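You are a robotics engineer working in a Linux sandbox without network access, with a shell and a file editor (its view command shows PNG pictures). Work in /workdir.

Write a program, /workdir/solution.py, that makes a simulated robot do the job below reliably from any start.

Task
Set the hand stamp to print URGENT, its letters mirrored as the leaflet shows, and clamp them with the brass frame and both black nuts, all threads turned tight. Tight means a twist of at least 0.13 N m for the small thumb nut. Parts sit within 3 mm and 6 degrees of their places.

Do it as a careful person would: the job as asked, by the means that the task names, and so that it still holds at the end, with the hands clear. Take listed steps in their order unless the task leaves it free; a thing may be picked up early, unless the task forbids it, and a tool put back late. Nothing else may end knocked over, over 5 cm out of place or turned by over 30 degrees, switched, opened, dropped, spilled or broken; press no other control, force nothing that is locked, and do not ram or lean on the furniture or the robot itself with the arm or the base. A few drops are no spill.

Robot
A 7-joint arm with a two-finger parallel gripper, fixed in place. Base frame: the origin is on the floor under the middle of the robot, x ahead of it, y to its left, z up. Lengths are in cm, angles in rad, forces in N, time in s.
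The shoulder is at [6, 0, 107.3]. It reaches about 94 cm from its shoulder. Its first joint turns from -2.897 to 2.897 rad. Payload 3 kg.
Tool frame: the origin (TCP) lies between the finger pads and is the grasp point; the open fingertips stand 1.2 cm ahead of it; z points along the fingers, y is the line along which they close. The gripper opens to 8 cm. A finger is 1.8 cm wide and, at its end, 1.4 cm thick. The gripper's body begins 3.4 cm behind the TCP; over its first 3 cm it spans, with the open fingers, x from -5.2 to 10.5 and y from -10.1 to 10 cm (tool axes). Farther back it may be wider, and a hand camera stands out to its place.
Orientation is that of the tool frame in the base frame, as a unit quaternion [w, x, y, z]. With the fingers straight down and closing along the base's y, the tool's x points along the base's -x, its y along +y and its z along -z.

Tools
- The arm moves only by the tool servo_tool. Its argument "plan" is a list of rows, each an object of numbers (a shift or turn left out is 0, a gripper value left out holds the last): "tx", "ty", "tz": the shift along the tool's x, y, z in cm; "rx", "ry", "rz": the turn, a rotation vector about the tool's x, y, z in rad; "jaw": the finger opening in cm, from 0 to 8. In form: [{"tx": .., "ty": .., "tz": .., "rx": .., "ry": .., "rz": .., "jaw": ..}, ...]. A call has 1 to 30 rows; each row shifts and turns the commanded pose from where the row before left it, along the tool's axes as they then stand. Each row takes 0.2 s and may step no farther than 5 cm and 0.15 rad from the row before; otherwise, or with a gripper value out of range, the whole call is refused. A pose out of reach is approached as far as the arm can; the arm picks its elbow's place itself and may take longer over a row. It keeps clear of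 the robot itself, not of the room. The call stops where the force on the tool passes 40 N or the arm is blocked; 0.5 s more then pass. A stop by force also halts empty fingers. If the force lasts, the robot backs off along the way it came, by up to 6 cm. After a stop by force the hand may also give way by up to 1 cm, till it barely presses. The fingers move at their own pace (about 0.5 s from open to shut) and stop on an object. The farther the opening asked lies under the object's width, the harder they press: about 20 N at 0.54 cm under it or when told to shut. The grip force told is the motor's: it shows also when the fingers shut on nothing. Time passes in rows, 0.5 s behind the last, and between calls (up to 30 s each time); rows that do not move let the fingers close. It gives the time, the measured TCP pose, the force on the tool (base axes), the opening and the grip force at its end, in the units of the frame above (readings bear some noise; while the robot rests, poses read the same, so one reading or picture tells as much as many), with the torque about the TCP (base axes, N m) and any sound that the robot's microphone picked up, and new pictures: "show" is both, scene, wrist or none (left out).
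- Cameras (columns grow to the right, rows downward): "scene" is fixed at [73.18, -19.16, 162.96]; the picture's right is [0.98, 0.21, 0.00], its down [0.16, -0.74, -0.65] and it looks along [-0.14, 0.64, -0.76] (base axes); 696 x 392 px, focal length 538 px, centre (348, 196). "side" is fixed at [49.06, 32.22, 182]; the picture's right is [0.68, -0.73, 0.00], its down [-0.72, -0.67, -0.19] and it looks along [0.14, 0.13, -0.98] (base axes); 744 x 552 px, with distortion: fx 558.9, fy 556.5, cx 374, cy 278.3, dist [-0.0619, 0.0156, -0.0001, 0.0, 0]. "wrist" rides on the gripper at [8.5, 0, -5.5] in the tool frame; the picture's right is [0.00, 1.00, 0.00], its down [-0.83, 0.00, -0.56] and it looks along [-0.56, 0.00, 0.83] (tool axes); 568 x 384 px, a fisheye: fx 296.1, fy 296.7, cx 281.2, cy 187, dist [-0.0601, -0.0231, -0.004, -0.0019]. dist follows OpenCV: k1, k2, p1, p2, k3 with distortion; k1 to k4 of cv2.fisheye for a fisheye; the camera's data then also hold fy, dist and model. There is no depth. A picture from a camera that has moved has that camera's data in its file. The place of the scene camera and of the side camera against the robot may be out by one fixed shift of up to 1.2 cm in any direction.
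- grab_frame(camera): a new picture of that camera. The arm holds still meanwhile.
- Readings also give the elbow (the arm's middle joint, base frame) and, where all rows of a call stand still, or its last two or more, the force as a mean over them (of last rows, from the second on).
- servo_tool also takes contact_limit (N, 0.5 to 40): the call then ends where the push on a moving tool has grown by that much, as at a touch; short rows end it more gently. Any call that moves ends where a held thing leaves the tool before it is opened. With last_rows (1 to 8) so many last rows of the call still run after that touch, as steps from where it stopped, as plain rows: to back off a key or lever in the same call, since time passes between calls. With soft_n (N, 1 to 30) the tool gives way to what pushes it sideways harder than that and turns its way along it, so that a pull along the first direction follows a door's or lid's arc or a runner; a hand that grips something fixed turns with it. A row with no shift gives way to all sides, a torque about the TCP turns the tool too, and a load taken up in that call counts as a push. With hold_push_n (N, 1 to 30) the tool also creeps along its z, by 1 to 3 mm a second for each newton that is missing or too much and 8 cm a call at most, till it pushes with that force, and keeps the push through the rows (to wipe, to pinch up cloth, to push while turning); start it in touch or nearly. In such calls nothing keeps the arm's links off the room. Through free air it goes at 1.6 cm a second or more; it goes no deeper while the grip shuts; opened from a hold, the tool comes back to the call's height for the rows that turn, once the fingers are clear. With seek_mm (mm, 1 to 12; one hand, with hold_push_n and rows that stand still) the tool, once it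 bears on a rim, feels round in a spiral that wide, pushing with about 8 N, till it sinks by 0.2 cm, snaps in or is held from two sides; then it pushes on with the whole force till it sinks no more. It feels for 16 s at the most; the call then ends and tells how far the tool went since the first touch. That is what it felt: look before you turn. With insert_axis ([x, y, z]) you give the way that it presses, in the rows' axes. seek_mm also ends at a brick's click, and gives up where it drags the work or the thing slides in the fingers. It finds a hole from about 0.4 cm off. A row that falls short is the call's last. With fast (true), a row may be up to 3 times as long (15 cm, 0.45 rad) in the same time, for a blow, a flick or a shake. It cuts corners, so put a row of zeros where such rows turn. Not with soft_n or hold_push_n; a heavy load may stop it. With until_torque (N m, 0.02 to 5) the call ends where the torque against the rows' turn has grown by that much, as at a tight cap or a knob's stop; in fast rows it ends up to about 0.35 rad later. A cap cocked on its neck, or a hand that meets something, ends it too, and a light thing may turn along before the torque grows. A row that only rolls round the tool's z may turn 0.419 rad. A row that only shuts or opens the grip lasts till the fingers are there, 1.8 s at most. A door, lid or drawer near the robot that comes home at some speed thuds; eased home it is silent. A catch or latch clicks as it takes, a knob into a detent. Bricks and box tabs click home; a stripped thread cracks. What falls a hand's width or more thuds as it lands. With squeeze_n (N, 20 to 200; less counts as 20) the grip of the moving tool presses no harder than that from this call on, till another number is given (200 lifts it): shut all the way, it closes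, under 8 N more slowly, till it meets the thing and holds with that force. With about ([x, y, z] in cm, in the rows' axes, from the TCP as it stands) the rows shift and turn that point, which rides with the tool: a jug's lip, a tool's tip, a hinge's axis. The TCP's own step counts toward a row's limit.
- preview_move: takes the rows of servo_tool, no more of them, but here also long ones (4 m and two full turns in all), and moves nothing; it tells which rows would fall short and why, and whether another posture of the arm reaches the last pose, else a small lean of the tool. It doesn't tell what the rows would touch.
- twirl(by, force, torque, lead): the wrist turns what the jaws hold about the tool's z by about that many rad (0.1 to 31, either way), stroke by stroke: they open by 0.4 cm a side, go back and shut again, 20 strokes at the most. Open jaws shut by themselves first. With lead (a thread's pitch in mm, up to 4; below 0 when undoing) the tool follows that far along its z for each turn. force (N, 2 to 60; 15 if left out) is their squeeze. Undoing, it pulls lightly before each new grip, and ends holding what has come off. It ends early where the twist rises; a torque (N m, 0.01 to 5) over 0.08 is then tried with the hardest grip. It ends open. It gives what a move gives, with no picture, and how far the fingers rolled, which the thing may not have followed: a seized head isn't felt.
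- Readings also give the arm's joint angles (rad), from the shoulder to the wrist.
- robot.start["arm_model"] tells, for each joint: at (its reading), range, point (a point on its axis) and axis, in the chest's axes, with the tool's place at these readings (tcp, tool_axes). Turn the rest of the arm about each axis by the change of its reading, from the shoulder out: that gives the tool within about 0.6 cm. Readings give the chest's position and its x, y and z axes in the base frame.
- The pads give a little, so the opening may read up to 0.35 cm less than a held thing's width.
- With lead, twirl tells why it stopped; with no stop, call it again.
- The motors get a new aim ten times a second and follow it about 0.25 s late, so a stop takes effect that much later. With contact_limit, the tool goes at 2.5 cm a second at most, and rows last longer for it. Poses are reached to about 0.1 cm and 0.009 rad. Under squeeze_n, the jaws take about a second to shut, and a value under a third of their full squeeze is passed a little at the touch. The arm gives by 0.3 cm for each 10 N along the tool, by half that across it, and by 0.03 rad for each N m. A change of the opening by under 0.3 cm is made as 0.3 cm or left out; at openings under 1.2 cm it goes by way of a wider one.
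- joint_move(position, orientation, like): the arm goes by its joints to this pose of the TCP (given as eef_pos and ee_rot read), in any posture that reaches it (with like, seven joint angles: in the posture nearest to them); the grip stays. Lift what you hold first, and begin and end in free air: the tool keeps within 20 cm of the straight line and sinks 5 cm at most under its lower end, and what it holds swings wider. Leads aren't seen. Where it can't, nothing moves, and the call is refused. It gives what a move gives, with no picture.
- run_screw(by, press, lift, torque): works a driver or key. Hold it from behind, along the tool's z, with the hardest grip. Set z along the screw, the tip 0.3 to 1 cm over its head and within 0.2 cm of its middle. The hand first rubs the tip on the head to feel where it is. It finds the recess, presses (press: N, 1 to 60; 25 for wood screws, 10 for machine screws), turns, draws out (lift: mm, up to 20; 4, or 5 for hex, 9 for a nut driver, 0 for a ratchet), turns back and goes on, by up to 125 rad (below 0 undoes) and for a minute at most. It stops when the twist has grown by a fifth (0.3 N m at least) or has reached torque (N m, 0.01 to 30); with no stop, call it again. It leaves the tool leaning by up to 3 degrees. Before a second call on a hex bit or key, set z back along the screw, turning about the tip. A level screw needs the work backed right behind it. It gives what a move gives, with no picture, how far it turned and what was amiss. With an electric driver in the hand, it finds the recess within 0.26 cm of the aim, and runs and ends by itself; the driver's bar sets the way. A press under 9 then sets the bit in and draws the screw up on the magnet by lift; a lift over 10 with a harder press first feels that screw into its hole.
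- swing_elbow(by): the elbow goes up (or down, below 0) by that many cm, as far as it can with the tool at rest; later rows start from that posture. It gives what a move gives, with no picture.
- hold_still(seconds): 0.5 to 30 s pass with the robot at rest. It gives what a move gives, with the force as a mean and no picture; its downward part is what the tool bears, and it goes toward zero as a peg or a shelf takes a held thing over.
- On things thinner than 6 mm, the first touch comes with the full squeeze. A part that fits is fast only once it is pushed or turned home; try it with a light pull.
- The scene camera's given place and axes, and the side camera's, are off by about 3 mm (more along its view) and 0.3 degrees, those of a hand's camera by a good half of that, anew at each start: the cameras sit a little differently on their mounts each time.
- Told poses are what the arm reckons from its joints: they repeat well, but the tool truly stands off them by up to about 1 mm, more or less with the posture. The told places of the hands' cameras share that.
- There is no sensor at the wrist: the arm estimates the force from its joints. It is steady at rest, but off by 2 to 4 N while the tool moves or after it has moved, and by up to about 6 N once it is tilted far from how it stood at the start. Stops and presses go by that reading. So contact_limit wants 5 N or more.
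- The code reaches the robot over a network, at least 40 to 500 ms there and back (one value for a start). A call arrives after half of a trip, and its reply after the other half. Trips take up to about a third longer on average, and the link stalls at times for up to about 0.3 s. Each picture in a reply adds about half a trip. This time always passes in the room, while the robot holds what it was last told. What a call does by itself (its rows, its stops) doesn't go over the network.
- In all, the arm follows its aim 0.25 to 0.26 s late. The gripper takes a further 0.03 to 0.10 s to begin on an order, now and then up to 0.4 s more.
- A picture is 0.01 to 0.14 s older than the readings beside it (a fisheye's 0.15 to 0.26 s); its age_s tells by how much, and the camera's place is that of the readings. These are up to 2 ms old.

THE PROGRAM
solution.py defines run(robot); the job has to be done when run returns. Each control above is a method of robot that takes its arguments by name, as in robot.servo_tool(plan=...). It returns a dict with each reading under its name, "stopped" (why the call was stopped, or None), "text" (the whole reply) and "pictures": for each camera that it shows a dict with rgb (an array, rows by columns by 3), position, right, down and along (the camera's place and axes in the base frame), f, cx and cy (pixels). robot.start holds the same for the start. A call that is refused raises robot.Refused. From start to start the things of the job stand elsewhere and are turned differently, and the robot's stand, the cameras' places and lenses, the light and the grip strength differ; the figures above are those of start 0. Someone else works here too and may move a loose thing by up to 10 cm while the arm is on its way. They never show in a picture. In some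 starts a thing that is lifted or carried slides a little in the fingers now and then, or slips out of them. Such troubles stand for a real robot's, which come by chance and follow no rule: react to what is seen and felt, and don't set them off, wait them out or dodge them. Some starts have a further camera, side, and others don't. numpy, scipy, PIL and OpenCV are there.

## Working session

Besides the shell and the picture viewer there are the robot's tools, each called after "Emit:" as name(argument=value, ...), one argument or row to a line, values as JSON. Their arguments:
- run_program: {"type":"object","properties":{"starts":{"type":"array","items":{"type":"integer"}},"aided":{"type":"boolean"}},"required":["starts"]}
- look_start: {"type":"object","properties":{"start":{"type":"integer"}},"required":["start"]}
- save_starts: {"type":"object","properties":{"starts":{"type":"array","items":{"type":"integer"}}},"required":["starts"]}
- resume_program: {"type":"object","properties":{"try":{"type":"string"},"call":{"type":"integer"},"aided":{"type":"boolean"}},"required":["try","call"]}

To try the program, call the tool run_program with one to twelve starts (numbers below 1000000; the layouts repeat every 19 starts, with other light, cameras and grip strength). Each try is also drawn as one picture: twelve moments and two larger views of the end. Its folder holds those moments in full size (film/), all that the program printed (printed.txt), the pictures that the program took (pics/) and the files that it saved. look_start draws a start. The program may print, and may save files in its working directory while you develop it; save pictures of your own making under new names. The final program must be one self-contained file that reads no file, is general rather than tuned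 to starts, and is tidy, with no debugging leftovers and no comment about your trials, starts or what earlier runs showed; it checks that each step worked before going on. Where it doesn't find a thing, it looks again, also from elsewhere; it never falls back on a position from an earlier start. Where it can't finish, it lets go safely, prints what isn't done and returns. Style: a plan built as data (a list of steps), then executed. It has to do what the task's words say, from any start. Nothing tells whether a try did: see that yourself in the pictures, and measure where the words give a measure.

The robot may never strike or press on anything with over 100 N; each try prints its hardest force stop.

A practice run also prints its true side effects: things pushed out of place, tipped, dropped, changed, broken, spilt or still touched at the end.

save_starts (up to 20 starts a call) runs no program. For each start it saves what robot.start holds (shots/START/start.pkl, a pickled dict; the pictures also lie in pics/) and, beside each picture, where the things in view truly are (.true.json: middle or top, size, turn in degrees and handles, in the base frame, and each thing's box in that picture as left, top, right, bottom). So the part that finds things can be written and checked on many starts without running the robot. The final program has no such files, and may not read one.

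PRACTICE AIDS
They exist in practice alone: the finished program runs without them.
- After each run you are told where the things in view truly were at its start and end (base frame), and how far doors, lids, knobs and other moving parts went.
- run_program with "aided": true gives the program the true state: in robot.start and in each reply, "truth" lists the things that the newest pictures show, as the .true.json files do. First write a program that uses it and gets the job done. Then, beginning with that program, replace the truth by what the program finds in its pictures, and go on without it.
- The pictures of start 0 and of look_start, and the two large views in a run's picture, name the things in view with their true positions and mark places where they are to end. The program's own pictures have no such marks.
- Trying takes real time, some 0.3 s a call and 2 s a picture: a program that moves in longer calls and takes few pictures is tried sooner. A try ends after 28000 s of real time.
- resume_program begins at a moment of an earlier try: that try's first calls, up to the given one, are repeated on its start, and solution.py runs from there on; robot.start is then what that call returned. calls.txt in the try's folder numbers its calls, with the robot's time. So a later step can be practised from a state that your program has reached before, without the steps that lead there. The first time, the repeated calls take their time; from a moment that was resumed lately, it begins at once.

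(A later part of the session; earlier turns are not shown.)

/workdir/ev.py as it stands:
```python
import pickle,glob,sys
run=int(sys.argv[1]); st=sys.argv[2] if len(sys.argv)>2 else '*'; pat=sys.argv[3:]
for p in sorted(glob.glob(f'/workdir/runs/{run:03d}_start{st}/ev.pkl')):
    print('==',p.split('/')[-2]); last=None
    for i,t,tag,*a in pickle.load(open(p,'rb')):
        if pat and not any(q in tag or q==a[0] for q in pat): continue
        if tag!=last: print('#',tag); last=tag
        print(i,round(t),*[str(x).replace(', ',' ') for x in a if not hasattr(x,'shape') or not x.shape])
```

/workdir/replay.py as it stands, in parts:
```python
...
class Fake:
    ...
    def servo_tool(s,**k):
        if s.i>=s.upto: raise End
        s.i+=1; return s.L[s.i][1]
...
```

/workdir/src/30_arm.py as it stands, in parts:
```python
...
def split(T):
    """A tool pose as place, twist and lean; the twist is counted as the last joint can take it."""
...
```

```bash
cd /workdir && cat src/60_hand.py
```

```text
# ---------------------------------------------------------------- looking, taking and carrying

HOVER = 3.2
# Places to look at, in the holder's frame: first in front of it, then farther out.
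NEAR_PLACES = ((-15, -6), (-14, -21), (14, -21), (15, -6))
FAR_PLACES = ((0, -13), (0, -25), (-28, -22), (-26, -8), (-20, 4), (0, 6), (20, 4), (26, -14))


class Worker:
    """Finds parts on the bench, takes them and carries them."""

    def __init__(self, robot):
        self.robot = robot
        self.arm = Arm(robot)
        self.mount = None
        self.bench = None
        self.part = None        # what the hand holds,
        self.grip = None        # in which grip,
        self.held = None        # its pose in the tool frame,
        self.looked = None      # and the pose that its picture gave when it was taken
        self.spoilt = []        # tool poses at which taking a part went wrong
        self.awkward = []       # grips in which a part could not be fitted

    def look(self):
        picture, T = self.arm.picture(), self.arm.pose
        return View(picture, T @ self.mount, [box.moved(T) for box in fingers(self.arm.gap) + HAND[:1]])

    def way_to(self, goal, jaw=None, then=()):
        """A clear way to a tool pose that the arm can follow, or None."""
        cargo = self.part.kind.boxes(self.held) if self.part else []
        ways = self.bench.ways(self.arm.aim, goal, max(self.arm.gap, jaw or 0), cargo)
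        return next((way for way in itertools.islice(ways, 7) if self.arm.reaches(*way, *then)), None)

    def move(self, *poses, **options):
        """Moves through poses; anything that stops the arm is trouble."""
        if not self.arm.move(*poses, **options):
            raise Trouble(self.arm.reply['stopped'] or 'a pose was out of reach')

    def travel(self, goal, jaw=None, then=()):
        way = self.way_to(goal, jaw, then)
        if way is None:
            raise Trouble('there is no clear way')
        self.move(*way, jaw=jaw, step=2.5 if self.part else 4)

    def look_at(self, point, distance=21, leans=(20, 0, 35), yaws=(90, 0, 180, 270, 45, 135, 225)):
        """A view of a point from the handiest pose that can be reached, or None."""
        poses = []
        for lean, yaw in itertools.product(leans, yaws):
            T = at(yaw=yaw_of(self.bench.holder) + yaw * DEG) @ pose(turn=(0, lean * DEG, 0)) @ DOWN
            T[:3, 3] = point - put(T @ MOUNT, distance * np.array([0, -0.25, 0.97]))
            poses.append((leans.index(lean) + 0.4 * abs(twist_of(T) - twist_of(self.arm.aim)), T))
        for _, T in sorted(poses, key=lambda entry: entry[0]):
            roomy = self.bench.allows(T, 8, margin=1) and self.bench.clearance(T, 8, self.bench.clutter) > 0.5
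            if stretch(T) > 33 and roomy and (way := self.way_to(T, 8)):
                self.move(*way, jaw=8)
                return self.look()
        return None

    def survey(self, point, distance=21):
        """Looks at a point and notes what lies on the table about it; returns the view, or None."""
        if view := self.look_at(point, distance):
            self.bench.chart(view)
            self.bench.scan(view)
        return view

    def search(self, kind, point):
        """Looks about a point for a part, be it upright, fallen over or astray on the holder."""
        bench, view = self.bench, self.survey(point, 26 if kind is FRAME else 21)
        if view and not bench.loose(kind):
            bench.scan_holder(view, kind)
        for spot in bench.strangers(view, kind)[:3] if view and kind is not FRAME else ():
            if not bench.loose(kind) and (close := self.look_at(spot, 15)):
                bench.scan(close, with_frame=False)
                if not bench.loose(kind):
                    bench.scan_fallen(close, kind, spot)

    def locate(self, kind):
        """A loose part of a kind, looked for all over the bench if none is known."""
        bench = self.bench
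        places = [bench.on_table(*place)[:3, 3] for place in FAR_PLACES + NEAR_PLACES] + [bench.holder[:3, 3]]
        while not bench.loose(kind):
            if not places:
                raise Trouble(f'the {kind.name} is not to be seen')
            if (lead := bench.leads.get(kind)) is not None:
                self.search(kind, lead)
                places.sort(key=lambda point: np.linalg.norm((point - lead)[:2]))
                del bench.leads[kind]
            if not bench.loose(kind):
                self.search(kind, places.pop(0))
        return min(bench.loose(kind), key=lambda part: apart(part.pose, self.arm.pose))

    def lose(self, part):
        """Notes that a part is no longer known to lie anywhere; returns the point below the hand as a lead."""
        x, y, _ = self.bench.local(self.arm.pose)[:3, 3]
        lead = np.r_[self.arm.pose[:2, 3], TABLE + HOLDER_HEIGHT * (abs(x) < 11 and abs(y) < 3.5)]
        self.bench.leads[part.kind.upright or part.kind] = lead
        self.bench.forget(part)
        self.part = None
        return lead

    def tool_for(self, P, grip):
        """The tool pose for a grip on a part at P, with the fingertips kept off the table."""
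        T = grip.turned(P) @ grip.tool
        tips = put(T, [(x, y, TIP) for x, y in rectangle(0.9, grip.width / 2 + 1.4)])
        return raised(T, max(0, TABLE + 0.1 - tips[:, 2].min()))

    def holds_for(self, kind, P, grips, skip=()):
        """The grips that the hand has room for on a part at P, each with the pose to take the part in."""
        for grip in sorted(grips, key=lambda grip: grip.cost):
            for turn in kind.turns:
                T = self.tool_for(P @ at(yaw=turn), grip)
                if within_reach(raised(T, HOVER)) and self.bench.allows(T, grip.opening, skip):
                    yield grip, P @ at(yaw=turn), T

    def best_holds(self, part, grips, home=None):
        def cost(hold):
            grip, _, T = hold
            turning = abs(twist_of(T) - twist_of(self.arm.aim if home is None else home @ grip.tool))
            failures = sum(apart(T, S) < 0.6 and np.linalg.norm(turn_of(inv(S) @ T)) < 0.15 for S in self.spoilt)
            failures += sum(grip is other for other in self.awkward)
            return grip.cost + self.bench.overhang(T) + 0.15 * turning + 2 * failures

        return sorted(self.holds_for(part.kind, part.pose, grips, [part]), key=cost)

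    def approach(self, grip, T):
        """Goes to hover over a grip, if the arm can get there and down to it."""
        way = self.way_to(raised(T, HOVER), grip.opening, then=[T])
        if way:
            self.spoilt.append(T)
            self.move(*way, jaw=grip.opening)
        return bool(way)

    def take(self, part, grip, P):
        """From the hover, looks again and grips the part; false if it no longer lies there."""
        kind, view, seen = part.kind, self.look(), P
        if not kind.upright:
            self.bench.scan(view, with_frame=False)
            seen, share = fit(kind.outlines, P, [self.bench.past_stand(view)], kind.spread, (10, 6, 3, 2, 2))
            if share < kind.least_share or apart(seen, P) > 0.8:
                if apart(part.pose, P) < 0.8:
                    self.lose(part)
                return False
        part.pose = seen
        T = self.tool_for(seen, grip)
        if not self.bench.allows(T, grip.opening, [part], margin=0.1):
            return False
        self.lose(part)
        self.move(T, contact_limit=12)
        self.arm.jaws(0)
        if not -0.5 < self.arm.gap - grip.width < (1.5 if any(grip.skew) or kind.upright else 0.3):
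            raise Trouble(f'the grip on the {kind.name} closed to {self.arm.gap} cm')
        self.part, self.grip = part, grip
        self.held = inv(self.arm.pose) @ grip.turned(seen)
        self.held[1, 3] = inv(grip.tool)[1, 3]
        self.looked = self.fit_held(self.look(), self.held) if not any(grip.skew) else None
        self.move(raised(self.arm.aim, 2), step=0.7)
        self.spoilt.pop()
        return True

    def fit_held(self, view, guess):
        """The held part's pose in the tool frame as a picture shows it, or None."""
        kind = self.part.kind
        along = (0.05, 0.03, 0.3, 0.005, 0.04, 0.005)
        spread = along if abs(guess[1, 1]) > 0.7 else np.array(along)[[1, 0, 2, 4, 3, 5]]
        T, share = fit(kind.outlines, self.arm.pose @ guess, [view], spread, (14, 8, 4, 2, 2))
        return inv(self.arm.pose) @ T if share > 0.8 * kind.least_share else None

    def check_held(self, view):
        """Takes up how the part has slid in the fingers since it was taken."""
        if self.arm.gap < self.grip.width - 0.6:
            raise Trouble(f'the {self.part.kind.name} left the hand')
        now = self.fit_held(view, self.held if self.looked is None else self.looked)
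        if now is not None and self.part.kind is FRAME:
            self.held = self.looked = now
        elif now is not None and self.looked is not None:
            self.held, self.looked = now @ inv(self.looked) @ self.held, now

    def place(self, P, **options):
        """Brings the held part closely to a pose."""
        return self.arm.settle(P @ inv(self.held), **options)

    def lower(self, by, step=0.12):
        """Lowers the hand gently, until it touches at the latest."""
        return self.arm.move(raised(self.arm.aim, -by), step=step, contact_limit=8)

    def release(self, lift=2.6):
        """Opens the fingers a little and lifts the hand off; returns the part."""
        part, self.part = self.part, None
        part.pose = self.arm.pose @ self.held
        self.arm.jaws(self.arm.gap + 0.9)
        self.move(raised(self.arm.aim, lift), step=0.9)
        return part

    def free_poses(self, kind, near, skip=()):
        """Poses at which a part can be set on the table, the nearest to a point first."""
        places = [self.bench.on_table(x, y) for x in range(-18, 19, 3) for y in range(-25, -10, 2)]
        middle = self.bench.on_table(0, -16)
        for place in sorted(places, key=lambda T: np.linalg.norm(T[:3, 3] - near) + 0.5 * apart(T, middle)):
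            for yaw in np.arange(0, 360, 30) * DEG:
                if self.bench.is_free(kind, place @ at(yaw=yaw), skip):
                    yield place @ at(yaw=yaw)

    def set_down(self, P):
        """Sets the held part on the table at a pose; returns the part."""
        self.travel(raised(P, HOVER) @ inv(self.held))
        self.check_held(self.look())
        self.move(raised(P, 0.7) @ inv(self.held))
        self.lower(0.65)
        part = self.release()
        part.pose, self.bench.heading = P, yaw_of(P)
        self.bench.parts.append(part)
        return part

    def put_away(self, tipped=0.0):
        """Sets the held part down at the nearest free place, tipped back by an angle; returns the part."""
        kind, turn = self.part.kind, pose(turn=(0, -tipped, 0))
        turn = raised(turn, -put(turn, kind.skin)[:, 2].min())
        tools = (P @ turn @ inv(self.held) for P in self.free_poses(kind, self.arm.pose[:3, 3]))
        tools = (T for T in tools
                 if self.is_easy(T) and self.bench.allows(T, self.grip.opening) and not self.bench.overhang(T))
        for T in sorted(itertools.islice(tools, 12), key=lambda T: abs(twist_of(T) - twist_of(self.arm.aim))):
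            if self.way_to(raised(T, HOVER), then=[T]):
                return self.set_down(T @ self.held)
        self.unwind()
        raise Trouble(f'there is no free place for the {kind.name}')

    def stand_up(self):
        """Tips the fallen part in the hand so far that it drops onto its foot when it is let go."""
        self.lose(self.put_away(TIPPING))

    def shift(self, part, grips):
        """Moves a part to a free place where one of the grips can take it."""
        kind, bench, skip = part.kind, self.bench, [part]
        good = (Q for Q in self.free_poses(kind, part.pose[:3, 3], skip) if apart(Q, part.pose) > 2.5
                and any(not bench.overhang(T) and self.is_easy(T) for *_, T in self.holds_for(kind, Q, grips, skip)))
        holds = self.best_holds(part, kind.rough_grips)
        for count in (16, 100):
            places = list(itertools.islice(good, count))
            for grip, P, T in holds:
                tools = [Q @ grip.tool for Q in places]
                tools = [S for S in tools if self.is_easy(S) and bench.allows(S, grip.opening, skip)]
                if tools and self.approach(grip, T):
                    if self.take(part, grip, P):
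                        self.set_down(min(tools, key=lambda S: abs(twist_of(S) - twist_of(T))) @ inv(grip.tool))
                    return
        self.drag(part)

    def drags_for(self, part):
        """Pairs of tool poses between which the shut fingertips can draw a part to where it can be gripped."""
        kind, P, bench, skip = part.kind, part.pose, self.bench, [part]
        others, top = bench.obstacles(skip), put(P, (0, 0, kind.skin[:, 2].max()))
        least = min(0.3, kind.distance(P, others) - 0.1)
        yaws = yaw_of(bench.holder) / DEG + np.arange(0, 360, 15)
        for margin, length, heading in itertools.product((2.5, 1.2), (3, 5, 7), yaws[::2]):
            direction = at(yaw=heading * DEG)[:3, 0]
            lane = [at(*direction * far) for far in np.linspace(0, length, 8)]
            if (bench.is_free(kind, lane[-1] @ P, skip, margin)
                    and all(kind.distance(S @ P, others) > least for S in lane)
                    and any(self.holds_for(kind, lane[-1] @ P, kind.rough_grips, skip))):
                for ahead, lean, yaw in itertools.product((0, 0.5), (0, 20, 35, 50), yaws):
                    T = pinch(top + ahead * direction, 0.01, yaw, lean)
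                    if all(bench.allows(S @ T, 0, skip, 0.15) for S in lane):
                        yield T, lane[-1] @ T

    def drag(self, part):
        """Draws a part that is hemmed in over the table, with the shut fingertips on its top."""
        if part.kind is not FRAME and part.pose[2, 3] < TABLE + 0.5:
            self.arm.jaws(0)
            for T, end in itertools.islice(self.drags_for(part), 12):
                if way := self.way_to(raised(T, HOVER), then=[T, end]):
                    self.move(*way, raised(T, 0.9))
                    self.lose(part)
                    self.lower(1.4)
                    pressed = raised(self.arm.aim, -0.12)
                    self.move(pressed, end @ inv(T) @ pressed, step=0.4)
                    self.move(raised(self.arm.aim, HOVER), step=0.9)
                    return
        raise Trouble(f'the hand has no room at the {part.kind.name}')

    def is_easy(self, T):
        """Whether a tool pose is well inside the arm's reach, turned either way."""
        turned = (at(*T[:3, 3], yaw) @ at(*-T[:3, 3]) @ T for yaw in (-0.3, 0.3))
        return 36 < stretch(T) < 68 and all(map(within_reach, turned))

    def fetch(self, kind, home):
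        """Takes a part in a grip with which it can be fitted at its home."""
        grips = [grip for grip in kind.grips
                 if all(self.bench.allows(raised(home, z) @ grip.tool, grip.opening, self.bench.fitted(), 0.1)
                        for z in (0.3 if grip.across else 1.0, HOVER))]
        if not grips:
            raise Trouble(f'the place of the {kind.name} is out of reach')
        for _ in range(8):
            part = self.locate(kind)
            wanted = part.tipping_grips or grips
            holds = self.best_holds(part, wanted, home if wanted is grips else None)
            hold = next((hold for hold in holds[:8] if self.approach(hold[0], hold[2])), None)
            if hold is None:
                if not self.unwind():
                    self.shift(part, wanted)
            elif self.take(part, *hold[:2]):
                if wanted is not grips:
                    self.stand_up()
                elif kind.name in LETTERS and part.pose[2, 3] > TABLE + HOLDER_HEIGHT / 2:
                    self.lose(self.put_away())      # it may have leaned there; the table sets it straight
                else:
                    return
        raise Trouble(f'the {kind.name} could not be taken')

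    def unwind(self):
        """Brings back the first posture if the wrist has swung over; tells whether that has freed it."""
        if not self.bench or not self.arm.is_cramped():
            return False
        point, turn = raised(self.bench.on_table(0, -22), 22)[:3, 3], pose(turn=turn_of(self.arm.aim))
        outward = np.cross([0, 0, -1], at(yaw=bearing(point))[:3, 0])
        for lean in range(0, 48, 8):
            if way := self.way_to(pose(point, outward * lean * DEG) @ turn):
                self.arm.move(*way)
            if self.arm.pose[2, 3] > TABLE + 18 and self.arm.swing_to(point):
                break
        return not self.arm.is_cramped()

    def let_go(self):
        """After trouble: empties the hand without dropping anything and lifts it clear."""
        if self.part:
            self.arm.jaws(0)
        elif self.arm.reply['grasp_force'] > 5:
            self.arm.jaws(self.arm.gap + 0.6)
        lead = self.lose(self.part) if self.part and self.arm.gap < 1 else None
        self.arm.move(raised(self.arm.aim, np.clip(TABLE + 18 - self.arm.aim[2, 3], 0, HOVER)), step=0.8)
        if self.part:
            self.awkward.append(self.grip)
            self.put_away()
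        self.unwind()
        if lead is not None:
            self.survey(lead)
```

```bash
cd /workdir && cat src/70_job.py src/90_run.py
```

```text
# ---------------------------------------------------------------- the job

NUT_OPEN, NUT_SHUT, HARDEST = 2.6, 1.75, 0     # finger openings
NUDGES = [(0, 0)] + [put(at(yaw=2.4 * k), (0, 0.065 * np.sqrt(k + 3), 0))[:2] for k in range(22)]     # a spiral
FREE_TURNS, THREAD_TURNS = 4.2, 6.3
# Ways to stroke a nut round; the leaning hand reaches farther. Each gives the lean, the fingertips' height over
# the frame, how far the fingers must stay from closing along the row (there one would catch on the end letter),
# the least useful stroke and the turn in one row (angles in degrees).
STROKES = ((0, 0.25, 50, 55, 22), (45, 0.35, 33, 25, 8.5), (55, 0.38, 29, 14, 8.5))
CLIMB = 0.045   # by how much a nut's corner spreads the pads
TIGHT = 0.13


class Job(Worker):
    """The steps of setting the stamp."""

    def calibrate(self):
        """Finds how the hand camera sits."""
        self.mount = find_mount(self.robot.start['pictures']['wrist'])
        for yaw in (0.0, 0.4, -0.8, 1.2):
            if self.mount is not None:
                return
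            self.move(self.arm.aim @ at(yaw=yaw), jaw=8)
            self.mount = find_mount(self.arm.picture())
        if self.mount is None:
            self.mount = MOUNT

    def find_stamp(self):
        """Looks for the holder from high above, beginning where the scene camera points."""
        camera = self.robot.start['pictures']['scene']
        place, along = np.array(camera['position']), np.array(camera['along'])
        ahead = bearing(place + along * (TABLE - place[2]) / along[2])
        for turn, reach in ((0, 62), (-20, 62), (20, 62), (40, 55), (-40, 55), (0, 70), (0, 48)):
            self.move(at(*SHOULDER[:2], TABLE + 30, ahead + turn * DEG) @ at(reach) @ DOWN)
            overview = self.look()
            if (holder := find_holder(overview, 0.5)) is None:
                continue
            self.bench = Bench(holder)
            self.bench.chart(overview)
            view = self.look_at(put(holder, (0, -2, 0)), 20, leans=(0, 20), yaws=(90, 0, 180, 270))
            # Only a close view of both its ends tells surely where the holder stands.
            if view and (holder := find_holder(view, 0.8)) is not None:
                self.bench = Bench(holder)
                self.bench.chart(overview)
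                self.bench.chart(view)
                self.bench.scan(view)
                return
        raise Trouble('the holder is not to be seen')

    def find_parts(self):
        for place in NEAR_PLACES:
            self.survey(self.bench.on_table(*place)[:3, 3])

    def refit_holder(self, view, spread=(0.2, 0.2, 0, 0, 0, 0.01), reaches=(6, 3, 2, 2)):
        """Follows the holder, which has some play in its stand; tells whether it was seen."""
        carried = self.part.kind.boxes(self.arm.pose @ self.held) if self.part else []
        view = view.behind(self.bench.boxes(self.bench.parts) + carried)
        T, share = fit([HOLDER_FACE], self.bench.holder, [view], spread, reaches)
        if share > 0.5:
            for part in self.bench.fitted():
                part.pose = T @ self.bench.local(part.pose)
            self.bench.holder = T
        return share > 0.5

    def follow_holder(self, view):
        if not self.refit_holder(view) and not self.refit_holder(view, (1, 1, 0, 0, 0, 0.1), (10, 5, 3, 2)):
            raise Trouble('the holder is not at its place')

    def on_holder(self, P):
        return self.bench.holder @ P

    def find_placed(self, kind, home, view, heights):
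        """A list with the pose, in the holder's frame, of a part that was let go at its home; empty if unseen."""
        view = view.behind(self.bench.boxes(self.bench.parts) if kind is not NUT else [])
        spread = (0.3, 0.15, 0.3, 0.03, 0.03, 0.03) if kind is not NUT else (0.1, 0.1, 0.3, 0, 0, 0)
        fits = [fit(kind.outlines, self.on_holder(raised(home, z)), [view], spread, (10, 5, 3, 2)) for z in heights]
        T, share = max(fits, key=lambda f: f[1])
        return [self.bench.local(T)] if share > kind.least_share else []

    def confirm(self, part, home, heights):
        """Checks that a part that was let go sits at its home; it is first looked for at these heights over it."""
        def seated(P):
            miss = inv(home) @ P
            off = miss[2, 3] if caught else abs(miss[2, 3])
            return off < 0.29 and abs(miss[1, 3]) < 0.3 and tilt_of(miss) < 7 * DEG

        # The hand feels better than the camera sees whether the thread has caught a nut at the stud's tip.
        caught = part.kind is NUT and self.bench.local(part.pose)[2, 3] > home[2, 3] - 0.27
        point = self.on_holder(home)[:3, 3]
        found = self.find_placed(part.kind, home, self.look(), heights)
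        if not any(map(seated, found)) and (view := self.look_at(point, 15, leans=(0, -15, 20))):
            found += self.find_placed(part.kind, home, view, heights)
        if not found:
            self.bench.leads[part.kind] = point
            raise Trouble(f'the {part.kind.name} is not at its place')
        P = found[-1]
        part.fitted = seated(P)
        part.upside_down = part.kind is NUT and not caught and not part.fitted and P[2, 3] < home[2, 3]
        part.pose = self.on_holder(level(P, FRAME_THICKNESS) if part.upside_down else P)
        self.bench.parts.append(part)
        if part.upside_down:
            raise Trouble('the nut slides down its stud, so it is upside down')
        if not part.fitted:
            raise Trouble(f'the {part.kind.name} has not dropped into place')

    def hover(self, P, home):
        """Carries the held part to a pose by the holder, from which it can go on to its home; returns a view."""
        onward = [self.on_holder(raised(home, z)) @ inv(self.held) for z in (2.6, 1)]
        self.travel(self.on_holder(P) @ inv(self.held), then=onward)
        view = self.look()
        self.check_held(view)
        return view

    def sink(self, start, depth, enough, low_end=(0, 0, 0), step=0.12):
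        """Lowers the held part from a pose on the holder; where it meets an edge, it is tried a little aside."""
        for x, y in NUDGES:
            self.place(self.on_holder(at(x, y) @ start), step=0.5)
            self.lower(depth, step)
            if put(self.bench.local(self.arm.pose @ self.held), low_end)[2] < put(start, low_end)[2] - enough:
                return
            self.move(raised(self.arm.aim, depth), step=0.5)
            self.check_held(self.look())
        raise Trouble(f'the {self.part.kind.name} does not go into its place')

    def set_letter(self, letter):
        """Closes up the row with the next block and sets that block in behind it."""
        home = home_of(letter)
        final = at(-0.05 if letter == WORD[-1] else -0.25) @ home
        above = at(z=CHANNEL_DEPTH + 0.3)
        self.fetch(KINDS[letter], self.on_holder(home))
        self.follow_holder(self.hover(home @ at(-0.6, 0, HOVER), home))
        if letter != WORD[0]:
            self.move(self.on_holder(home @ above @ at(-0.6)) @ inv(self.held), contact_limit=10)
            self.arm.move(self.on_holder(home @ above @ at(0.06)) @ inv(self.held), step=0.12)
        depth = 1.05 if self.grip.across else 0.08
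        self.sink(final @ above, depth, depth - 0.32)
        self.confirm(self.release(), final, (0, 0.8))

    def set_frame(self):
        """Lays the frame over the letters and studs."""
        self.fetch(FRAME, self.bench.holder)
        self.follow_holder(self.hover(at(0, -5, 2.6), np.eye(4)))
        self.move(self.on_holder(at(0, 0, 2.6)) @ inv(self.held), step=1.5)
        self.check_held(self.look())
        if self.grip.across:
            self.sink(at(z=1.9), 1.45, 0.95)
        else:
            # A finger reaches into the window, so that end stays up while the other goes over its stud.
            end = -np.sign(self.grip.tool[0, 3]) * CHANNEL_END
            tilted = at(end, 0, 1.75) @ pose(turn=(0, np.sign(end) * 5.5 * DEG, 0)) @ at(-end)
            self.sink(tilted, 0.85, 0.53, (end, 0, 0))
        self.confirm(self.release(3.2), np.eye(4), (0, 1.2))

    def follow_frame(self, view):
        """Follows the holder by the frame that covers it."""
        carried = NUT.boxes(self.arm.pose @ self.held) if self.part else []
        view = view.behind(self.bench.boxes(part for part in self.bench.parts if part.kind is not FRAME) + carried)
        T, share = fit(FRAME.outlines, self.bench.holder, [view], (0.15, 0.15, 0, 0, 0, 0.008), (6, 3, 2, 2))
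        if share > FRAME.least_share:
            self.bench.holder = T

    def set_nut(self, side):
        """Sets a nut on the tip of a stud, unless one that left the hand over it has landed there."""
        home = at(side * STUD_X, 0, NUT_LEVELS[1])
        lead = self.bench.leads.get(NUT)
        if lead is not None and np.linalg.norm(lead - self.on_holder(home)[:3, 3]) < 3:
            with contextlib.suppress(Trouble):
                return self.confirm(Part(NUT, self.on_holder(home)), home, (0,))
        self.fetch(NUT, self.on_holder(home))
        self.follow_frame(self.hover(raised(home, 1.9), home))
        self.sink(raised(home, 0.55), 1.15, 0.36, step=0.08)
        self.confirm(self.release(2), home, (0, -0.45))

    def stroke_for(self, side):
        """The tool poses, a row apart, of the longest clockwise stroke round a stud that there is room for."""
        yaws = np.arange(300, -61, -1)
        straddled = [part for part in self.bench.fitted() if part.kind in (FRAME, NUT)]
        for lean, tips, barred, least, row in STROKES:
            def tool(yaw):
                return self.on_holder(pinch((side * STUD_X, 0, FRAME_THICKNESS + tips + 0.75), 0.75, yaw, lean))

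            def free(yaw):
                T = tool(yaw)
                wound_up = abs(twist_of(T) - yaw_of(self.bench.holder) - yaw * DEG) > 1
                return (abs(yaw % 180 - 90) >= barred and not wound_up and within_reach(raised(T, 2))
                        and self.bench.allows(T, NUT_OPEN, straddled, 0.02))

            longest = max((list(run) for ok, run in itertools.groupby(yaws, free) if ok), key=len, default=[0])
            span = longest[0] - longest[-1]
            if span >= least:
                return [tool(yaw) for yaw in np.linspace(longest[0], longest[-1], int(np.ceil(span / row)) + 1)]
        raise Trouble('the hand has no room to turn the nut')

    def turn(self, steps):
        if not self.arm.follow(steps):
            raise Trouble(self.arm.reply['stopped'] or 'a stroke was out of reach')

    def straddle(self, side):
        """Brings the open fingers down round a nut; returns their stroke, at whose end they then stand."""
        stroke = self.stroke_for(side)
        # The open fingers pass the end letter only where they close across the holder.
        entry = int(np.argmax([abs(self.bench.local(T)[1, 1]) for T in stroke]))
        self.travel(raised(stroke[entry], 2), jaw=NUT_OPEN + 0.3)
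        before = self.bench.holder
        self.follow_frame(self.look())
        stroke = [self.bench.holder @ inv(before) @ T for T in stroke]
        self.move(stroke[entry], contact_limit=10)
        self.turn([NUT_OPEN, *stroke[entry:]])
        return self.centred(stroke)

    def centred(self, stroke):
        """Shuts the fingers on the nut for a moment and shifts their stroke to where that draws the hand."""
        self.arm.jaws(NUT_SHUT)
        drawn = np.clip((inv(stroke[-1]) @ self.arm.pose)[1, 3], -0.3, 0.3) * stroke[-1][:3, 1]
        self.arm.jaws(NUT_OPEN)
        return [at(*drawn) @ T for T in stroke]

    def wind(self, nut, stroke, turns, shut=NUT_SHUT):
        """Repeats a stroke for so many turns; the open fingers begin and end at its end."""
        cycle = [*stroke[::-1], stroke[0], shut, *stroke[1:], stroke[-1], NUT_OPEN]
        each = (twist_of(stroke[0]) - twist_of(stroke[-1])) / (2 * np.pi)
        for _ in range(int(np.ceil(turns / abs(each)))):
            self.turn(cycle)
            self.arm.take_up_drift()
            nut.turns += each

    def twist_borne(self, stroke, shut):
        """The twist that the nut bears along a stroke, or None if it follows the fingers.

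        A nut that stands still spreads the pads as they climb over one of its corners. The twist
        is what the reading drops by when the fingers open there, with the arm at rest."""
        steps = [T for A, B in zip(stroke, stroke[1:]) for T in between(A, B, turn=0.11)][-12:]
        self.turn([*steps[::-1], steps[0], shut])
        gaps, borne = [], None
        while borne is None and len(steps) > 1:
            steps.pop(0)
            self.turn(steps[:1])
            gaps.append(self.arm.gap)
            if np.ptp(gaps) > CLIMB / 2 and (gaps[-1] > gaps[-2] or len(steps) == 1):
                twist = self.arm.reply['ft_torque'][2]
                self.arm.jaws(NUT_OPEN)
                twist -= self.arm.reply['ft_torque'][2]
                if np.ptp(gaps) > CLIMB or abs(twist) > TIGHT / 2:
                    borne = twist
                else:
                    self.arm.jaws(shut)
        self.turn([NUT_OPEN, *steps])
        return borne

    def nut_on(self, side):
        nuts = [part for part in self.bench.fitted() if part.kind is NUT]
        return next((nut for nut in nuts if side * self.bench.local(nut.pose)[0, 3] > 0), None)

    def run_down(self, side):
        """Spins the nut most of the way down its stud."""
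        if not self.nut_on(side):
            self.set_nut(side)
        nut = self.nut_on(side)
        if nut.turns < FREE_TURNS:
            self.wind(nut, self.straddle(side), FREE_TURNS - nut.turns)
            self.move(raised(self.arm.aim, 2), step=0.9)

    def stands_high(self, side):
        """Lifts the fingers off a nut and looks whether it is still up on its stud."""
        self.move(raised(self.arm.aim, 2), step=0.9)
        found = self.find_placed(NUT, at(side * STUD_X, 0, FRAME_THICKNESS), self.look(), (0, 0.4))
        return any(P[2, 3] > FRAME_THICKNESS + 0.3 for P in found)

    def seat(self, side, stroke):
        """Turns the nut till it stands still; if it then turns back freely, it has only jammed and is backed off."""
        nut = self.nut_on(side)
        self.wind(nut, stroke, THREAD_TURNS - nut.turns)
        while self.twist_borne(stroke, HARDEST) is None:
            if nut.turns > 2 * THREAD_TURNS:
                nut.fitted, nut.turns = not self.stands_high(side), 0.0
                raise Trouble('the nut turns on without getting tight')
            self.wind(nut, stroke, 0.1)
        self.wind(nut, stroke, 0.3, HARDEST)
        nut.turns = THREAD_TURNS
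        self.turn(stroke[::-1])
        # Even the softest grip may undo a nut that clamps, so this test is not repeated for ever.
        nut.seated = nut.backed_off == 2 or self.twist_borne(stroke[::-1], NUT_SHUT) is not None
        if not nut.seated:
            nut.backed_off += 1
            self.wind(nut, stroke[::-1], 1.6)
        self.turn(stroke)
        if not nut.seated:
            raise Trouble('the nut turns back too freely')

    def tighten_nut(self, side):
        """Turns the nut home and then, in the hardest grip, tight."""
        self.run_down(side)
        nut = self.nut_on(side)
        stroke = self.straddle(side)
        if not nut.seated:
            self.seat(side, stroke)
        for _ in range(8):
            self.wind(nut, stroke, 0.1, HARDEST)
            if (twist := self.twist_borne(stroke, HARDEST)) is not None:
                nut.twists += (twist,)
            if len(nut.twists) >= 3 and nut.twist > TIGHT:
                break
        print(f'The nut stands still in the hardest grip and bears {nut.twist:.2f} N m.')
        if self.stands_high(side):
            nut.seated, nut.twists = False, ()
            raise Trouble('the nut stands too high')
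        nut.pose = self.on_holder(at(side * STUD_X, 0, FRAME_THICKNESS))

    def check_tight(self):
        """Gives more strokes to a nut that has not borne the twist asked for."""
        for side in (-1, 1):
            if not self.nut_on(side) or self.nut_on(side).twist < TIGHT:
                self.tighten_nut(side)
            if self.nut_on(side).twist < TIGHT:
                raise Trouble('a nut has borne too little twist')

    def inspect(self):
        """Checks from above that every part is still at its place."""
        def seen(kind, home):
            T, share = fit(kind.outlines, self.on_holder(home), [view], kind.spread)
            return share > kind.least_share and apart(level(self.bench.local(T), 0), level(home, 0)) < 0.5

        unseen = [(KINDS[letter], home_of(letter)) for letter in WORD] + [(FRAME, np.eye(4))]
        unseen += [(NUT, at(side * STUD_X, 0, FRAME_THICKNESS)) for side in (-1, 1)]
        for x in (0, STUD_X, -STUD_X):
            if unseen and (view := self.look_at(self.on_holder(at(x))[:3, 3], 17)):
                unseen = [entry for entry in unseen if not seen(*entry)]
        if unseen:
            raise Trouble(f'the {unseen[0][0].name} is not seen at its place')

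    def withdraw(self):
        """Leaves the hand open and well above the bench."""
        if self.part:
            self.arm.move(raised(self.arm.aim, TABLE - self.arm.aim[2, 3]), step=0.3, contact_limit=8)
            self.release()
        self.arm.move(raised(self.arm.aim, max(0, TABLE + 20 - self.arm.aim[2, 3])))


# ---------------------------------------------------------------- the plan

PLAN = [
    ('calibrate the hand camera', Job.calibrate),
    ('find the stamp', Job.find_stamp),
    ('find the parts', Job.find_parts),
    *[(f'set the letter {letter}', Job.set_letter, letter) for letter in WORD],
    ('lay on the brass frame', Job.set_frame),
    ('set on the left nut', Job.set_nut, -1),
    ('run the left nut down', Job.run_down, -1),
    ('tighten the left nut', Job.tighten_nut, -1),
    ('set on the right nut', Job.set_nut, 1),
    ('run the right nut down', Job.run_down, 1),
    ('tighten the right nut', Job.tighten_nut, 1),
    ('make sure that both nuts are tight', Job.check_tight),
    ('inspect the stamp', Job.inspect),
]
ATTEMPTS = 8


def attempt(job, name, action, *arguments):
    """Runs an action once; tells whether it went well."""
    try:
        action(job, *arguments)
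        return True
    except (Trouble, job.robot.Refused) as trouble:
        print(f'{name}: {trouble}')
        return False


def carry_out(job, name, action, *arguments):
    for _ in range(ATTEMPTS):
        if attempt(job, name, action, *arguments):
            return True
        if not any(attempt(job, 'let go', Job.let_go) for _ in range(3)):
            break
    return False


def run(robot):
    job = Job(robot)
    left = list(PLAN)
    while left and carry_out(job, *left[0]):
        left.pop(0)
    attempt(job, 'withdraw', Job.withdraw)
    if left:
        print('Not done: ' + ', '.join(step[0] for step in left))
    else:
        print('The stamp is set to URGENT and clamped.')
```

```bash
cd /workdir && cat src/30_arm.py && cat src/dbg.py tail.py b.sh && cat mkres.py
```

```text
# ---------------------------------------------------------------- the arm

SHOULDER = np.array([6.0, 0.0, 107.3])


def bearing(point):
    return np.arctan2(point[1] - SHOULDER[1], point[0] - SHOULDER[0])


def stretch(T):
    """How far from the shoulder the wrist has to be for a tool pose."""
    flange = put(T, (0, 0, -20.7)) - SHOULDER
    along = flange @ T[:3, 2]
    return np.hypot(along, np.sqrt(flange @ flange - along ** 2) - 8.8)


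def split(T):
    """A tool pose as place, twist and lean; the twist is counted as the last joint can take it."""
    R = (T @ DOWN)[:3, :3]
    axis = np.cross([0, 0, 1], R[2])
    lean = -axis / (np.linalg.norm(axis) + 1e-12) * np.arccos(np.clip(R[2, 2], -1, 1))
    twist = yaw_of(T @ DOWN @ pose(turn=-lean))
    middle = bearing(T[:3, 3]) + 45 * DEG
    return np.r_[T[:3, 3], middle + wrap(twist - middle), lean[:2]]


def join(v):
    return at(*v[:4]) @ pose(turn=(v[4], v[5], 0)) @ DOWN


def twist_of(T):
    return split(T)[3]


def within_reach(T):
    return stretch(T) < 70.6 and abs(twist_of(T) - bearing(T[:3, 3]) - 45 * DEG) < 157 * DEG


def between(A, B, step=4.0, turn=0.13):
    """Tool poses from A (left out) to B, a row apart."""
    a, b = split(A), split(B)
    n = max(np.linalg.norm((b - a)[:3]) / step, np.linalg.norm((b - a)[3:]) * 1.1 / turn)
    return [join(a + (b - a) * s) for s in np.linspace(0, 1, int(n) + 2)[1:]]


def rows_through(start, steps):
    """The rows for a list of tool poses and finger openings, and the pose at their end."""
    rows = []
    for step in steps:
        if np.isscalar(step):
            rows.append({'jaw': float(step)})
        else:
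            D = inv(start) @ step
            values = np.r_[D[:3, 3], turn_of(D)].round(6).tolist()
            rows.append(dict(zip(('tx', 'ty', 'tz', 'rx', 'ry', 'rz'), values)))
            start = step
    return rows, start


class Arm:
    """Moves the tool to poses in the base frame and keeps the newest readings."""

    def __init__(self, robot):
        self.robot = robot
        self.first = self.note(robot.start)
        self.aim = self.pose

    def note(self, reply):
        self.reply = reply
        self.pose = pose(reply['eef_pos'], Rotation.from_quat(np.roll(reply['ee_rot'], -1)).as_rotvec())
        self.gap = reply['finger_gap']
        return reply

    def follow(self, steps, jaw=None, **options):
        """Runs through tool poses and finger openings; tells whether it got to the end."""
        for first in range(0, len(steps), 30):
            rows, end = rows_through(self.aim, steps[first:first + 30])
            if jaw is not None:
                rows[0]['jaw'], jaw = float(jaw), None
            reply = self.note(self.robot.servo_tool(plan=rows, **options))
            if reply['stopped'] or 'out of reach' in reply['text']:
                self.aim = self.pose
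                return False
            self.aim = end
        return True

    def move(self, *poses, step=4.0, **options):
        """Goes through the poses in straight lines, pausing at each."""
        path = []
        for A, B in zip((self.aim, *poses), poses):
            path += between(A, B, step) + [B]
        return self.follow(path, **options)

    def settle(self, T, **options):
        """Goes to a pose and corrects the aim until the tool reads it closely."""
        arrived = self.move(T, **options)
        for _ in range(3):
            miss = inv(self.pose) @ T
            off = np.linalg.norm(miss[:3, 3])
            if not arrived or off > 0.35 or (off < 0.04 and np.linalg.norm(turn_of(miss)) < 0.005):
                break
            arrived = self.move(self.aim @ miss, **options)
        return arrived

    def is_cramped(self):
        """Whether the wrist has swung over to the side on which it can hardly bend."""
        joints = self.reply['joint angles']
        return abs(joints[4]) > 1.6 and joints[5] < 0.2

    def swing_to(self, point):
        """Goes to a point by the joints, in a posture like the first; tells whether there was a way."""
        try:
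            self.note(self.robot.joint_move(position=point.tolist(), orientation=self.first['ee_rot'],
                                            like=self.first['joint angles']))
        except self.robot.Refused:
            return False
        self.aim = self.pose
        return True

    def take_up_drift(self):
        """Relative rows add up small errors: draws the reckoned aim toward the measured pose."""
        self.aim = join((split(self.aim) + split(self.pose)) / 2)

    def jaws(self, opening):
        self.follow([opening, self.aim, self.aim])

    def picture(self):
        self.follow([self.aim], show='wrist')
        self.take_up_drift()
        return self.reply['pictures']['wrist']

    def reaches(self, *poses):
        path = []
        for A, B in zip((self.aim, *poses), poses):
            path += between(A, B, 25, 0.9)
        return 'fall short' not in self.robot.preview_move(plan=rows_through(self.aim, path)[0])['text']


import pickle as _pk, inspect as _in, time as _tm, traceback as _tb
_LOG = []; _EV = []; _TAG = ['']
_note = Arm.note
def _n(self, reply):
    _LOG.append((_TAG[0], dict(reply)))
    if reply.get('stopped'): _ev('stop', reply['stopped'][:70], reply['eef_pos'], reply['ft_force'], reply['ft_torque'][2])
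    return _note(self, reply)
Arm.note = _n
def _six(T): return np.r_[T[:3,3],turn_of(T)/DEG].round(2).tolist()
def _ev(*a): _EV.append((len(_LOG)-1, _LOG[-1][1]['time_s'], _TAG[0], *a))
_fit = fit
def fit(outlines, guess, views, *a, **k):
    T, s = _fit(outlines, guess, views, *a, **k); who = _in.stack(0)[1].function
    if who == 'seen': who = 'inspect'
    if who == '<listcomp>': who = _in.stack(0)[2].function
    if who not in ('find_letters','find_nuts','find_frame','find_holder'): _ev(who, _six(inv(guess) @ T), round(float(s), 2), T)
    return T, s
def _wrap(name, info):
    f = getattr(Job, name)
    def g(self, *a, **k):
        _ev(name, *info(self, *a)); return f(self, *a, **k)
    setattr(Job, name, g)
def _g(grip): s = split(grip.tool); return f'grip x{s[0]:.1f} yaw{wrap(s[3])/DEG:.0f} lean{s[5]/DEG:.0f} skew{(np.array(grip.skew)/DEG).round().tolist() if any(grip.skew) else 0}'
_wrap('take', lambda s, p, g, P: (p.kind.name, _g(g), _six(s.bench.local(P))))
_wrap('shift', lambda s, p, g: (p.kind.name,))
_wrap('set_down', lambda s, P: (_six(s.bench.local(P)),))
_wrap('release', lambda s, *a: (_six(s.bench.local(s.arm.pose @ s.held)), s.arm.reply['ft_force']))
_wrap('search', lambda s, k, p: (k.name, put(inv(s.bench.holder), p).round(1).tolist()))
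_mf = match_fallen
def match_fallen(*a):
    r = _mf(*a)
    if r[0] > 0.4 or len(a[3]) != 20: _ev('match', round(r[0], 2), r[1].name, _six(r[2]))
    return r
_at = attempt
def attempt(job, name, action, *a):
    def act(job, *a):
        try: action(job, *a)
        except (Trouble, job.robot.Refused) as t: _ev('TROUBLE', str(t)[:80]); raise
    return _at(job, name, act, *a)
_tw = Job.twist_borne
def _t(self, stroke, *a):
    n = len(_LOG); r = _tw(self, stroke, *a); _ev('twist' if twist_of(stroke[0]) > twist_of(stroke[-1]) else 'UNDO', None if r is None else round(float(r), 2), [q['finger_gap'] for _, q in _LOG[n:-2]], _LOG[-3][1]['grasp_force']); return r
Job.twist_borne = _t
_co = carry_out
def carry_out(job, name, *a):
    b = job.bench
    if b: _ST.append((name, len(_LOG) - 1 + len(_PV), dict(mount=job.mount, aim=job.arm.aim, holder=b.holder, frame=b.map_frame, wood=b.wood.astype('u1'), paper=b.paper.astype('u1'), leaflet=(b.leaflet.T, b.leaflet.half), clutter=b.clutter.astype('f4'), parts=[(p.kind.name, p.pose, p.fitted, p.seen_from) for p in b.parts])))
    _TAG[0] = name; _JOB[:] = [job]; return _co(job, name, *a)
_JOB = []; _ST = []
def restore(job, s):
    job.arm.first = {'ee_rot': [0.0, 0.0, 1.0, 0.001], 'joint angles': [0.744, -0.417, 0.014, 2.316, 0.007, 1.243, 0.752]}
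    job.mount = s['mount']; job.arm.aim = s['aim']; b = job.bench = Bench(s['frame'] @ at(0, 6, HOLDER_HEIGHT)); b.holder = s['holder']
    b.wood, b.paper, b.clutter = s['wood'] * 1.0, s['paper'] * 1.0, s['clutter'] * 1.0; b.leaflet.T, b.leaflet.half = s['leaflet']
    K = [NUT, FRAME, FRAME_REST, *KINDS.values()]; K += [f for k in K if k is not FRAME_REST for f in fallen_kinds(k)]
    b.parts = [Part({k.name: k for k in K}[n], *r) for n, *r in s['parts']]
def dump():
    _pk.dump(_LOG, open('log.pkl', 'wb')); _pk.dump(_EV, open('ev.pkl', 'wb'))
    print('t', _LOG[-1][1]['time_s'], 'calls', len(_LOG), 'cpu', round(_tm.process_time()))
_PV = []
_re = Arm.reaches
def _r(self, *p):
    ok = _re(self, *p); _PV.append(ok)
    if not ok: _ev('preview no', _six(p[-1]))
    return ok
Arm.reaches = _r
_d = dump
def dump(): _pk.dump(_PV, open('pv.pkl', 'wb')); _pk.dump(_ST, open('st.pkl', 'wb')); _d()

_uw = Job.unwind
def _u(self):
    n = len(_LOG); r = _uw(self)
    if len(_LOG) > n: _ev('unwind', _LOG[n-1][1]['joint angles'], self.arm.reply['joint angles'], r)
    return r
Job.unwind = _u

_ce = Job.centred
def _c(self, stroke):
    r = _ce(self, stroke); _ev('CENTRED', round(float((inv(stroke[-1]) @ r[-1])[1, 3]), 3), len(stroke), _LOG[-2][1]['finger_gap']); return r
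Job.centred = _c
_wrap('drag', lambda s, p: (p.kind.name, _six(s.bench.local(p.pose))))

_run = run
def run(robot):
    try: _run(robot)
    finally: dump()
cat src/[0-9]*.py src/dbg.py "$@" tail.py > solution.py; python3 -c "import solution"
import pickle,sys,zlib,base64
run,st,name=int(sys.argv[1]),sys.argv[2],sys.argv[3]; n=int(sys.argv[4]) if len(sys.argv)>4 else 99
S=[s for s in pickle.load(open(f'runs/{run:03d}_start{st}/st.pkl','rb')) if name in s[0]][0]
open('res.py','w').write(f'''
import zlib, base64
_k = [s[0] for s in PLAN].index({S[0]!r})
PLAN = [('restore', restore, _pk.loads(zlib.decompress(base64.b64decode({base64.b64encode(zlib.compress(pickle.dumps(S[2])))!r}))))] + PLAN[_k:_k+{n}]
''')
print(f'{run:03d}_start{st}',S[1])
```

```bash
cd /workdir && ls runs | tail -30 && awk '{print}' runs/077_start245/calls.txt | sed -n 90,125p | cut -c1-220; cat /tmp/n2.py; cat dev.py | head -60
```

```text
069_start223
069_start224
069_start225
069_start226
069_start227
069_start228
069_start229
069_start230
069_start231
069_start232
069_start238
070_start223
071_start223
072_start223
073_start223
074_start223
075_start223
076_start223
077_start226
077_start233
077_start234
077_start235
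077_start236
077_start237
077_start239
077_start240
077_start241
077_start242
077_start243
077_start245
90 141.6 s servo_tool
91 142.9 s servo_tool
92 143.7 s servo_tool
93 145.6 s preview_move
94 147.6 s servo_tool
95 148.3 s servo_tool
96 150.8 s servo_tool
97 152.2 s servo_tool
98 153.5 s servo_tool
99 153.7 s preview_move
100 158.2 s servo_tool
101 159.0 s servo_tool
102 160.0 s servo_tool
103 161.9 s servo_tool
104 163.1 s servo_tool
105 164.6 s servo_tool
106 164.6 s preview_move
107 168.6 s servo_tool
108 169.4 s servo_tool
109 171.9 s servo_tool
110 173.3 s servo_tool
111 174.0 s servo_tool
112 175.4 s servo_tool
113 175.7 s preview_move
114 179.9 s servo_tool
115 180.7 s servo_tool
116 182.3 s servo_tool
117 184.2 s servo_tool
118 185.2 s servo_tool
119 186.1 s servo_tool
120 187.3 s servo_tool
121 188.7 s servo_tool
122 189.4 s servo_tool
123 189.6 s preview_move
124 190.9 s servo_tool
125 191.7 s servo_tool
from dev import *
import sys
run,s,a,b=map(int,sys.argv[1:5])
L=logs(run)[s]
H=None
for i in range(0,min(b,len(L))):
    t,r=L[i]; T=tool(r); v=split(T)
    for th in r.get('truth',[]) if r.get('pictures') else []:
        if 'holder' in th['name'] and 'centre' in th: H=at(*th['centre'][:2],82.2,th['yaw']*DEG)
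    if i<a: continue
    tr=''
    if r.get('pictures'):
        tr=[(th['name'].split()[1][:5],put(inv(H),th['centre']).round(2).tolist(),round(th['yaw']-yaw_of(H)/DEG),th.get('tilt')) for th in r.get('truth',[]) if 'centre' in th and any(k in th['name'] for k in('letter','nut','brass')) and th['centre'][2]>80]
    print(i,round(r['time_s']),np.round(put(inv(H),T[:3,3]),2).tolist(),round((v[3]-yaw_of(H))/DEG),r['finger_gap'],r['grasp_force'],r['ft_force'],'STOP' if r.get('stopped') else '',tr)
import pickle,glob,sys
exec(''.join(open(f).read() for f in sorted(glob.glob('/workdir/src/[0-9]*.py'))))
np.set_printoptions(precision=3,suppress=True,linewidth=170,sign=' ',floatmode='fixed')
def load(run): return pickle.load(open(glob.glob(f'/workdir/runs/{run:03d}_*/log.pkl')[0],'rb'))
def start(s): return pickle.load(open(f'/workdir/shots/{s}/start.pkl','rb'))
def tool(r): return pose(r['eef_pos'], Rotation.from_quat(np.roll(r['ee_rot'], -1)).as_rotvec())
def view(r,mount=MOUNT):
    T=tool(r); return View(r['pictures']['wrist'],T@mount,[b.moved(T) for b in fingers(r['finger_gap'])+HAND[:1]])
def save(n,im): cv2.imwrite(f'/workdir/v/{n}.png',np.clip(im[...,::-1] if im.ndim==3 else im,0,255).astype(np.uint8))
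def ortho(v,T,hx,hy,st):
    uv=v.project(grid(T,hx,hy,st))[::-1].astype(np.float32); return cv2.remap(v.rgb,uv[...,0],uv[...,1],cv2.INTER_CUBIC)
def six(T): return np.r_[T[:3,3],turn_of(T)/DEG]
def tile(ims,cols):
    ims=list(ims)
    while len(ims)%cols: ims.append(ims[0]*0)
    return np.vstack([np.hstack(ims[i:i+cols]) for i in range(0,len(ims),cols)])
def logs(run): return {int(p.split('start')[1].split('/')[0]):pickle.load(open(p,'rb')) for p in sorted(glob.glob(f'/workdir/runs/{run:03d}_*/log.pkl'))}
def truth(L):
    o={}
    for t,r in L:
        for th in r.get('truth',[]):
            if 'yaw' in th and 'centre' in th: o[th['name']+(str(round(th['centre'][0]))if 'nut' in th['name'] else '')]=at(*th['centre'],th['yaw']*DEG)
    return o
```

```bash
cd /workdir && python3 -c "import sys; sys.argv=['x',77,245,92,112]; exec(open('/tmp/n2.py').read())" | cut -c1-400; python3 ev.py 77 245 | grep -n "letter E" | head -14 | cut -c1-220
```

```text
92 169 [-2.98, -17.08, -1.97] 240 2.59 0.0 [-0.8, 2.1, 0.0]  [('u', [4.45, 0.07, 0.4], 0, 0), ('r', [2.69, -0.0, 0.4], 0, 0), ('g', [0.57, 0.0, 0.4], 0, 0)]
93 172 [-2.78, -17.35, -5.13] 240 2.59 0.0 [-0.7, 0.7, 0.1]  
94 173 [-2.77, -17.35, -5.13] 240 1.4 42.9 [-0.7, 0.7, 0.1]  
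95 174 [-2.78, -17.35, -5.13] 240 1.4 43.1 [-0.6, 0.7, 0.1]  [('u', [4.45, 0.07, 0.4], 0, 0), ('r', [2.69, -0.0, 0.4], 0, 0), ('g', [0.57, 0.0, 0.4], 0, 0)]
96 175 [-2.74, -17.37, -3.15] 240 1.4 42.9 [0.0, 0.4, -2.4]  
97 180 [-1.41, -0.15, 5.39] 270 1.4 42.9 [-1.6, 0.3, 0.4]  
98 181 [-1.41, -0.14, 5.43] 270 1.4 43.2 [-1.6, 0.3, 0.4]  [('u', [4.45, 0.07, 0.4], 0, 0), ('r', [2.69, -0.0, 0.4], 0, 0), ('g', [0.57, 0.0, 0.4], 0, 0), ('e', [-1.41, 0.0, 3.6], 0, 0)]
99 182 [-1.46, -0.15, 3.47] 270 1.4 42.6 [0.4, 1.0, -2.1]  
100 184 [-0.76, -0.14, 3.4] 270 1.4 43.4 [-3.3, -0.2, -1.1]  
101 185 [-1.05, -0.08, 3.44] 270 1.4 42.9 [-1.5, 0.9, -1.1]  
102 186 [-1.03, -0.06, 3.32] 270 1.4 42.4 [-1.8, 0.5, -1.3]  
103 187 [-1.03, -0.06, 3.33] 270 2.3 0.0 [-1.7, 0.5, -1.2]  
104 189 [-1.06, -0.08, 5.96] 270 2.3 0.1 [-0.1, 3.1, -0.5]  
105 189 [-1.07, -0.08, 5.95] 270 2.3 0.1 [-0.1, 3.1, -0.4]  [('u', [4.45, 0.07, 0.4], 0, 0), ('r', [2.69, -0.0, 0.4], 0, 0), ('g', [0.92, -0.07, 0.4], 0, 0), ('e', [-2.97, 0.0, -0.1], 181, 90)]
106 191 [-1.05, -6.21, 6.19] 270 7.99 0.1 [0.3, 1.7, 0.0]  
107 192 [-1.07, -6.2, 6.18] 270 7.99 0.0 [0.2, 1.7, 0.0]  [('u', [4.45, 0.07, 0.4], 0, 0), ('r', [2.69, -0.0, 0.4], 0, 0), ('g', [0.92, -0.07, 0.4], 0, 0), ('e', [-2.97, 0.0, -0.1], 181, 90)]
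108 194 [-1.07, -6.16, 9.29] 270 7.99 0.1 [-1.3, -0.4, -1.1]  
109 194 [-1.08, -6.16, 12.1] 270 7.99 0.0 [0.1, 0.6, -1.0]  
110 195 [-1.09, -6.17, 12.09] 270 7.99 0.1 [0.1, 0.5, -1.0]  [('u', [4.45, 0.07, 0.4], 0, 0), ('r', [2.69, -0.0, 0.4], 0, 0), ('g', [0.92, -0.07, 0.4], 0, 0), ('e', [-2.97, 0.0, -0.1], 181, 90)]
111 201 [-31.44, -20.8, 0.48] 270 7.99 0.1 [-0.3, -0.4, 0.3]  
36:# set the letter E
```

```bash
cd /workdir && cat > solution.py <<'EOF'
def show(tag, r):
    print(tag, r['time_s'], r['eef_pos'], r['finger_gap'], [(t['name'], t['centre'], t['yaw'], t.get('tilt')) for t in r.get('truth', []) if 'letter' in t['name'] and t['centre'][2] > 80 and t['name'].split()[1] in 'eg'])
def run(robot):
    show('before', robot.servo_tool(plan=[{}], show='wrist'))
    show('open', robot.servo_tool(plan=[{'jaw': 2.3}, {}, {}], show='wrist'))
    show('later', robot.servo_tool(plan=[{}, {}], show='wrist'))
EOF
```

```text
(no output)
```

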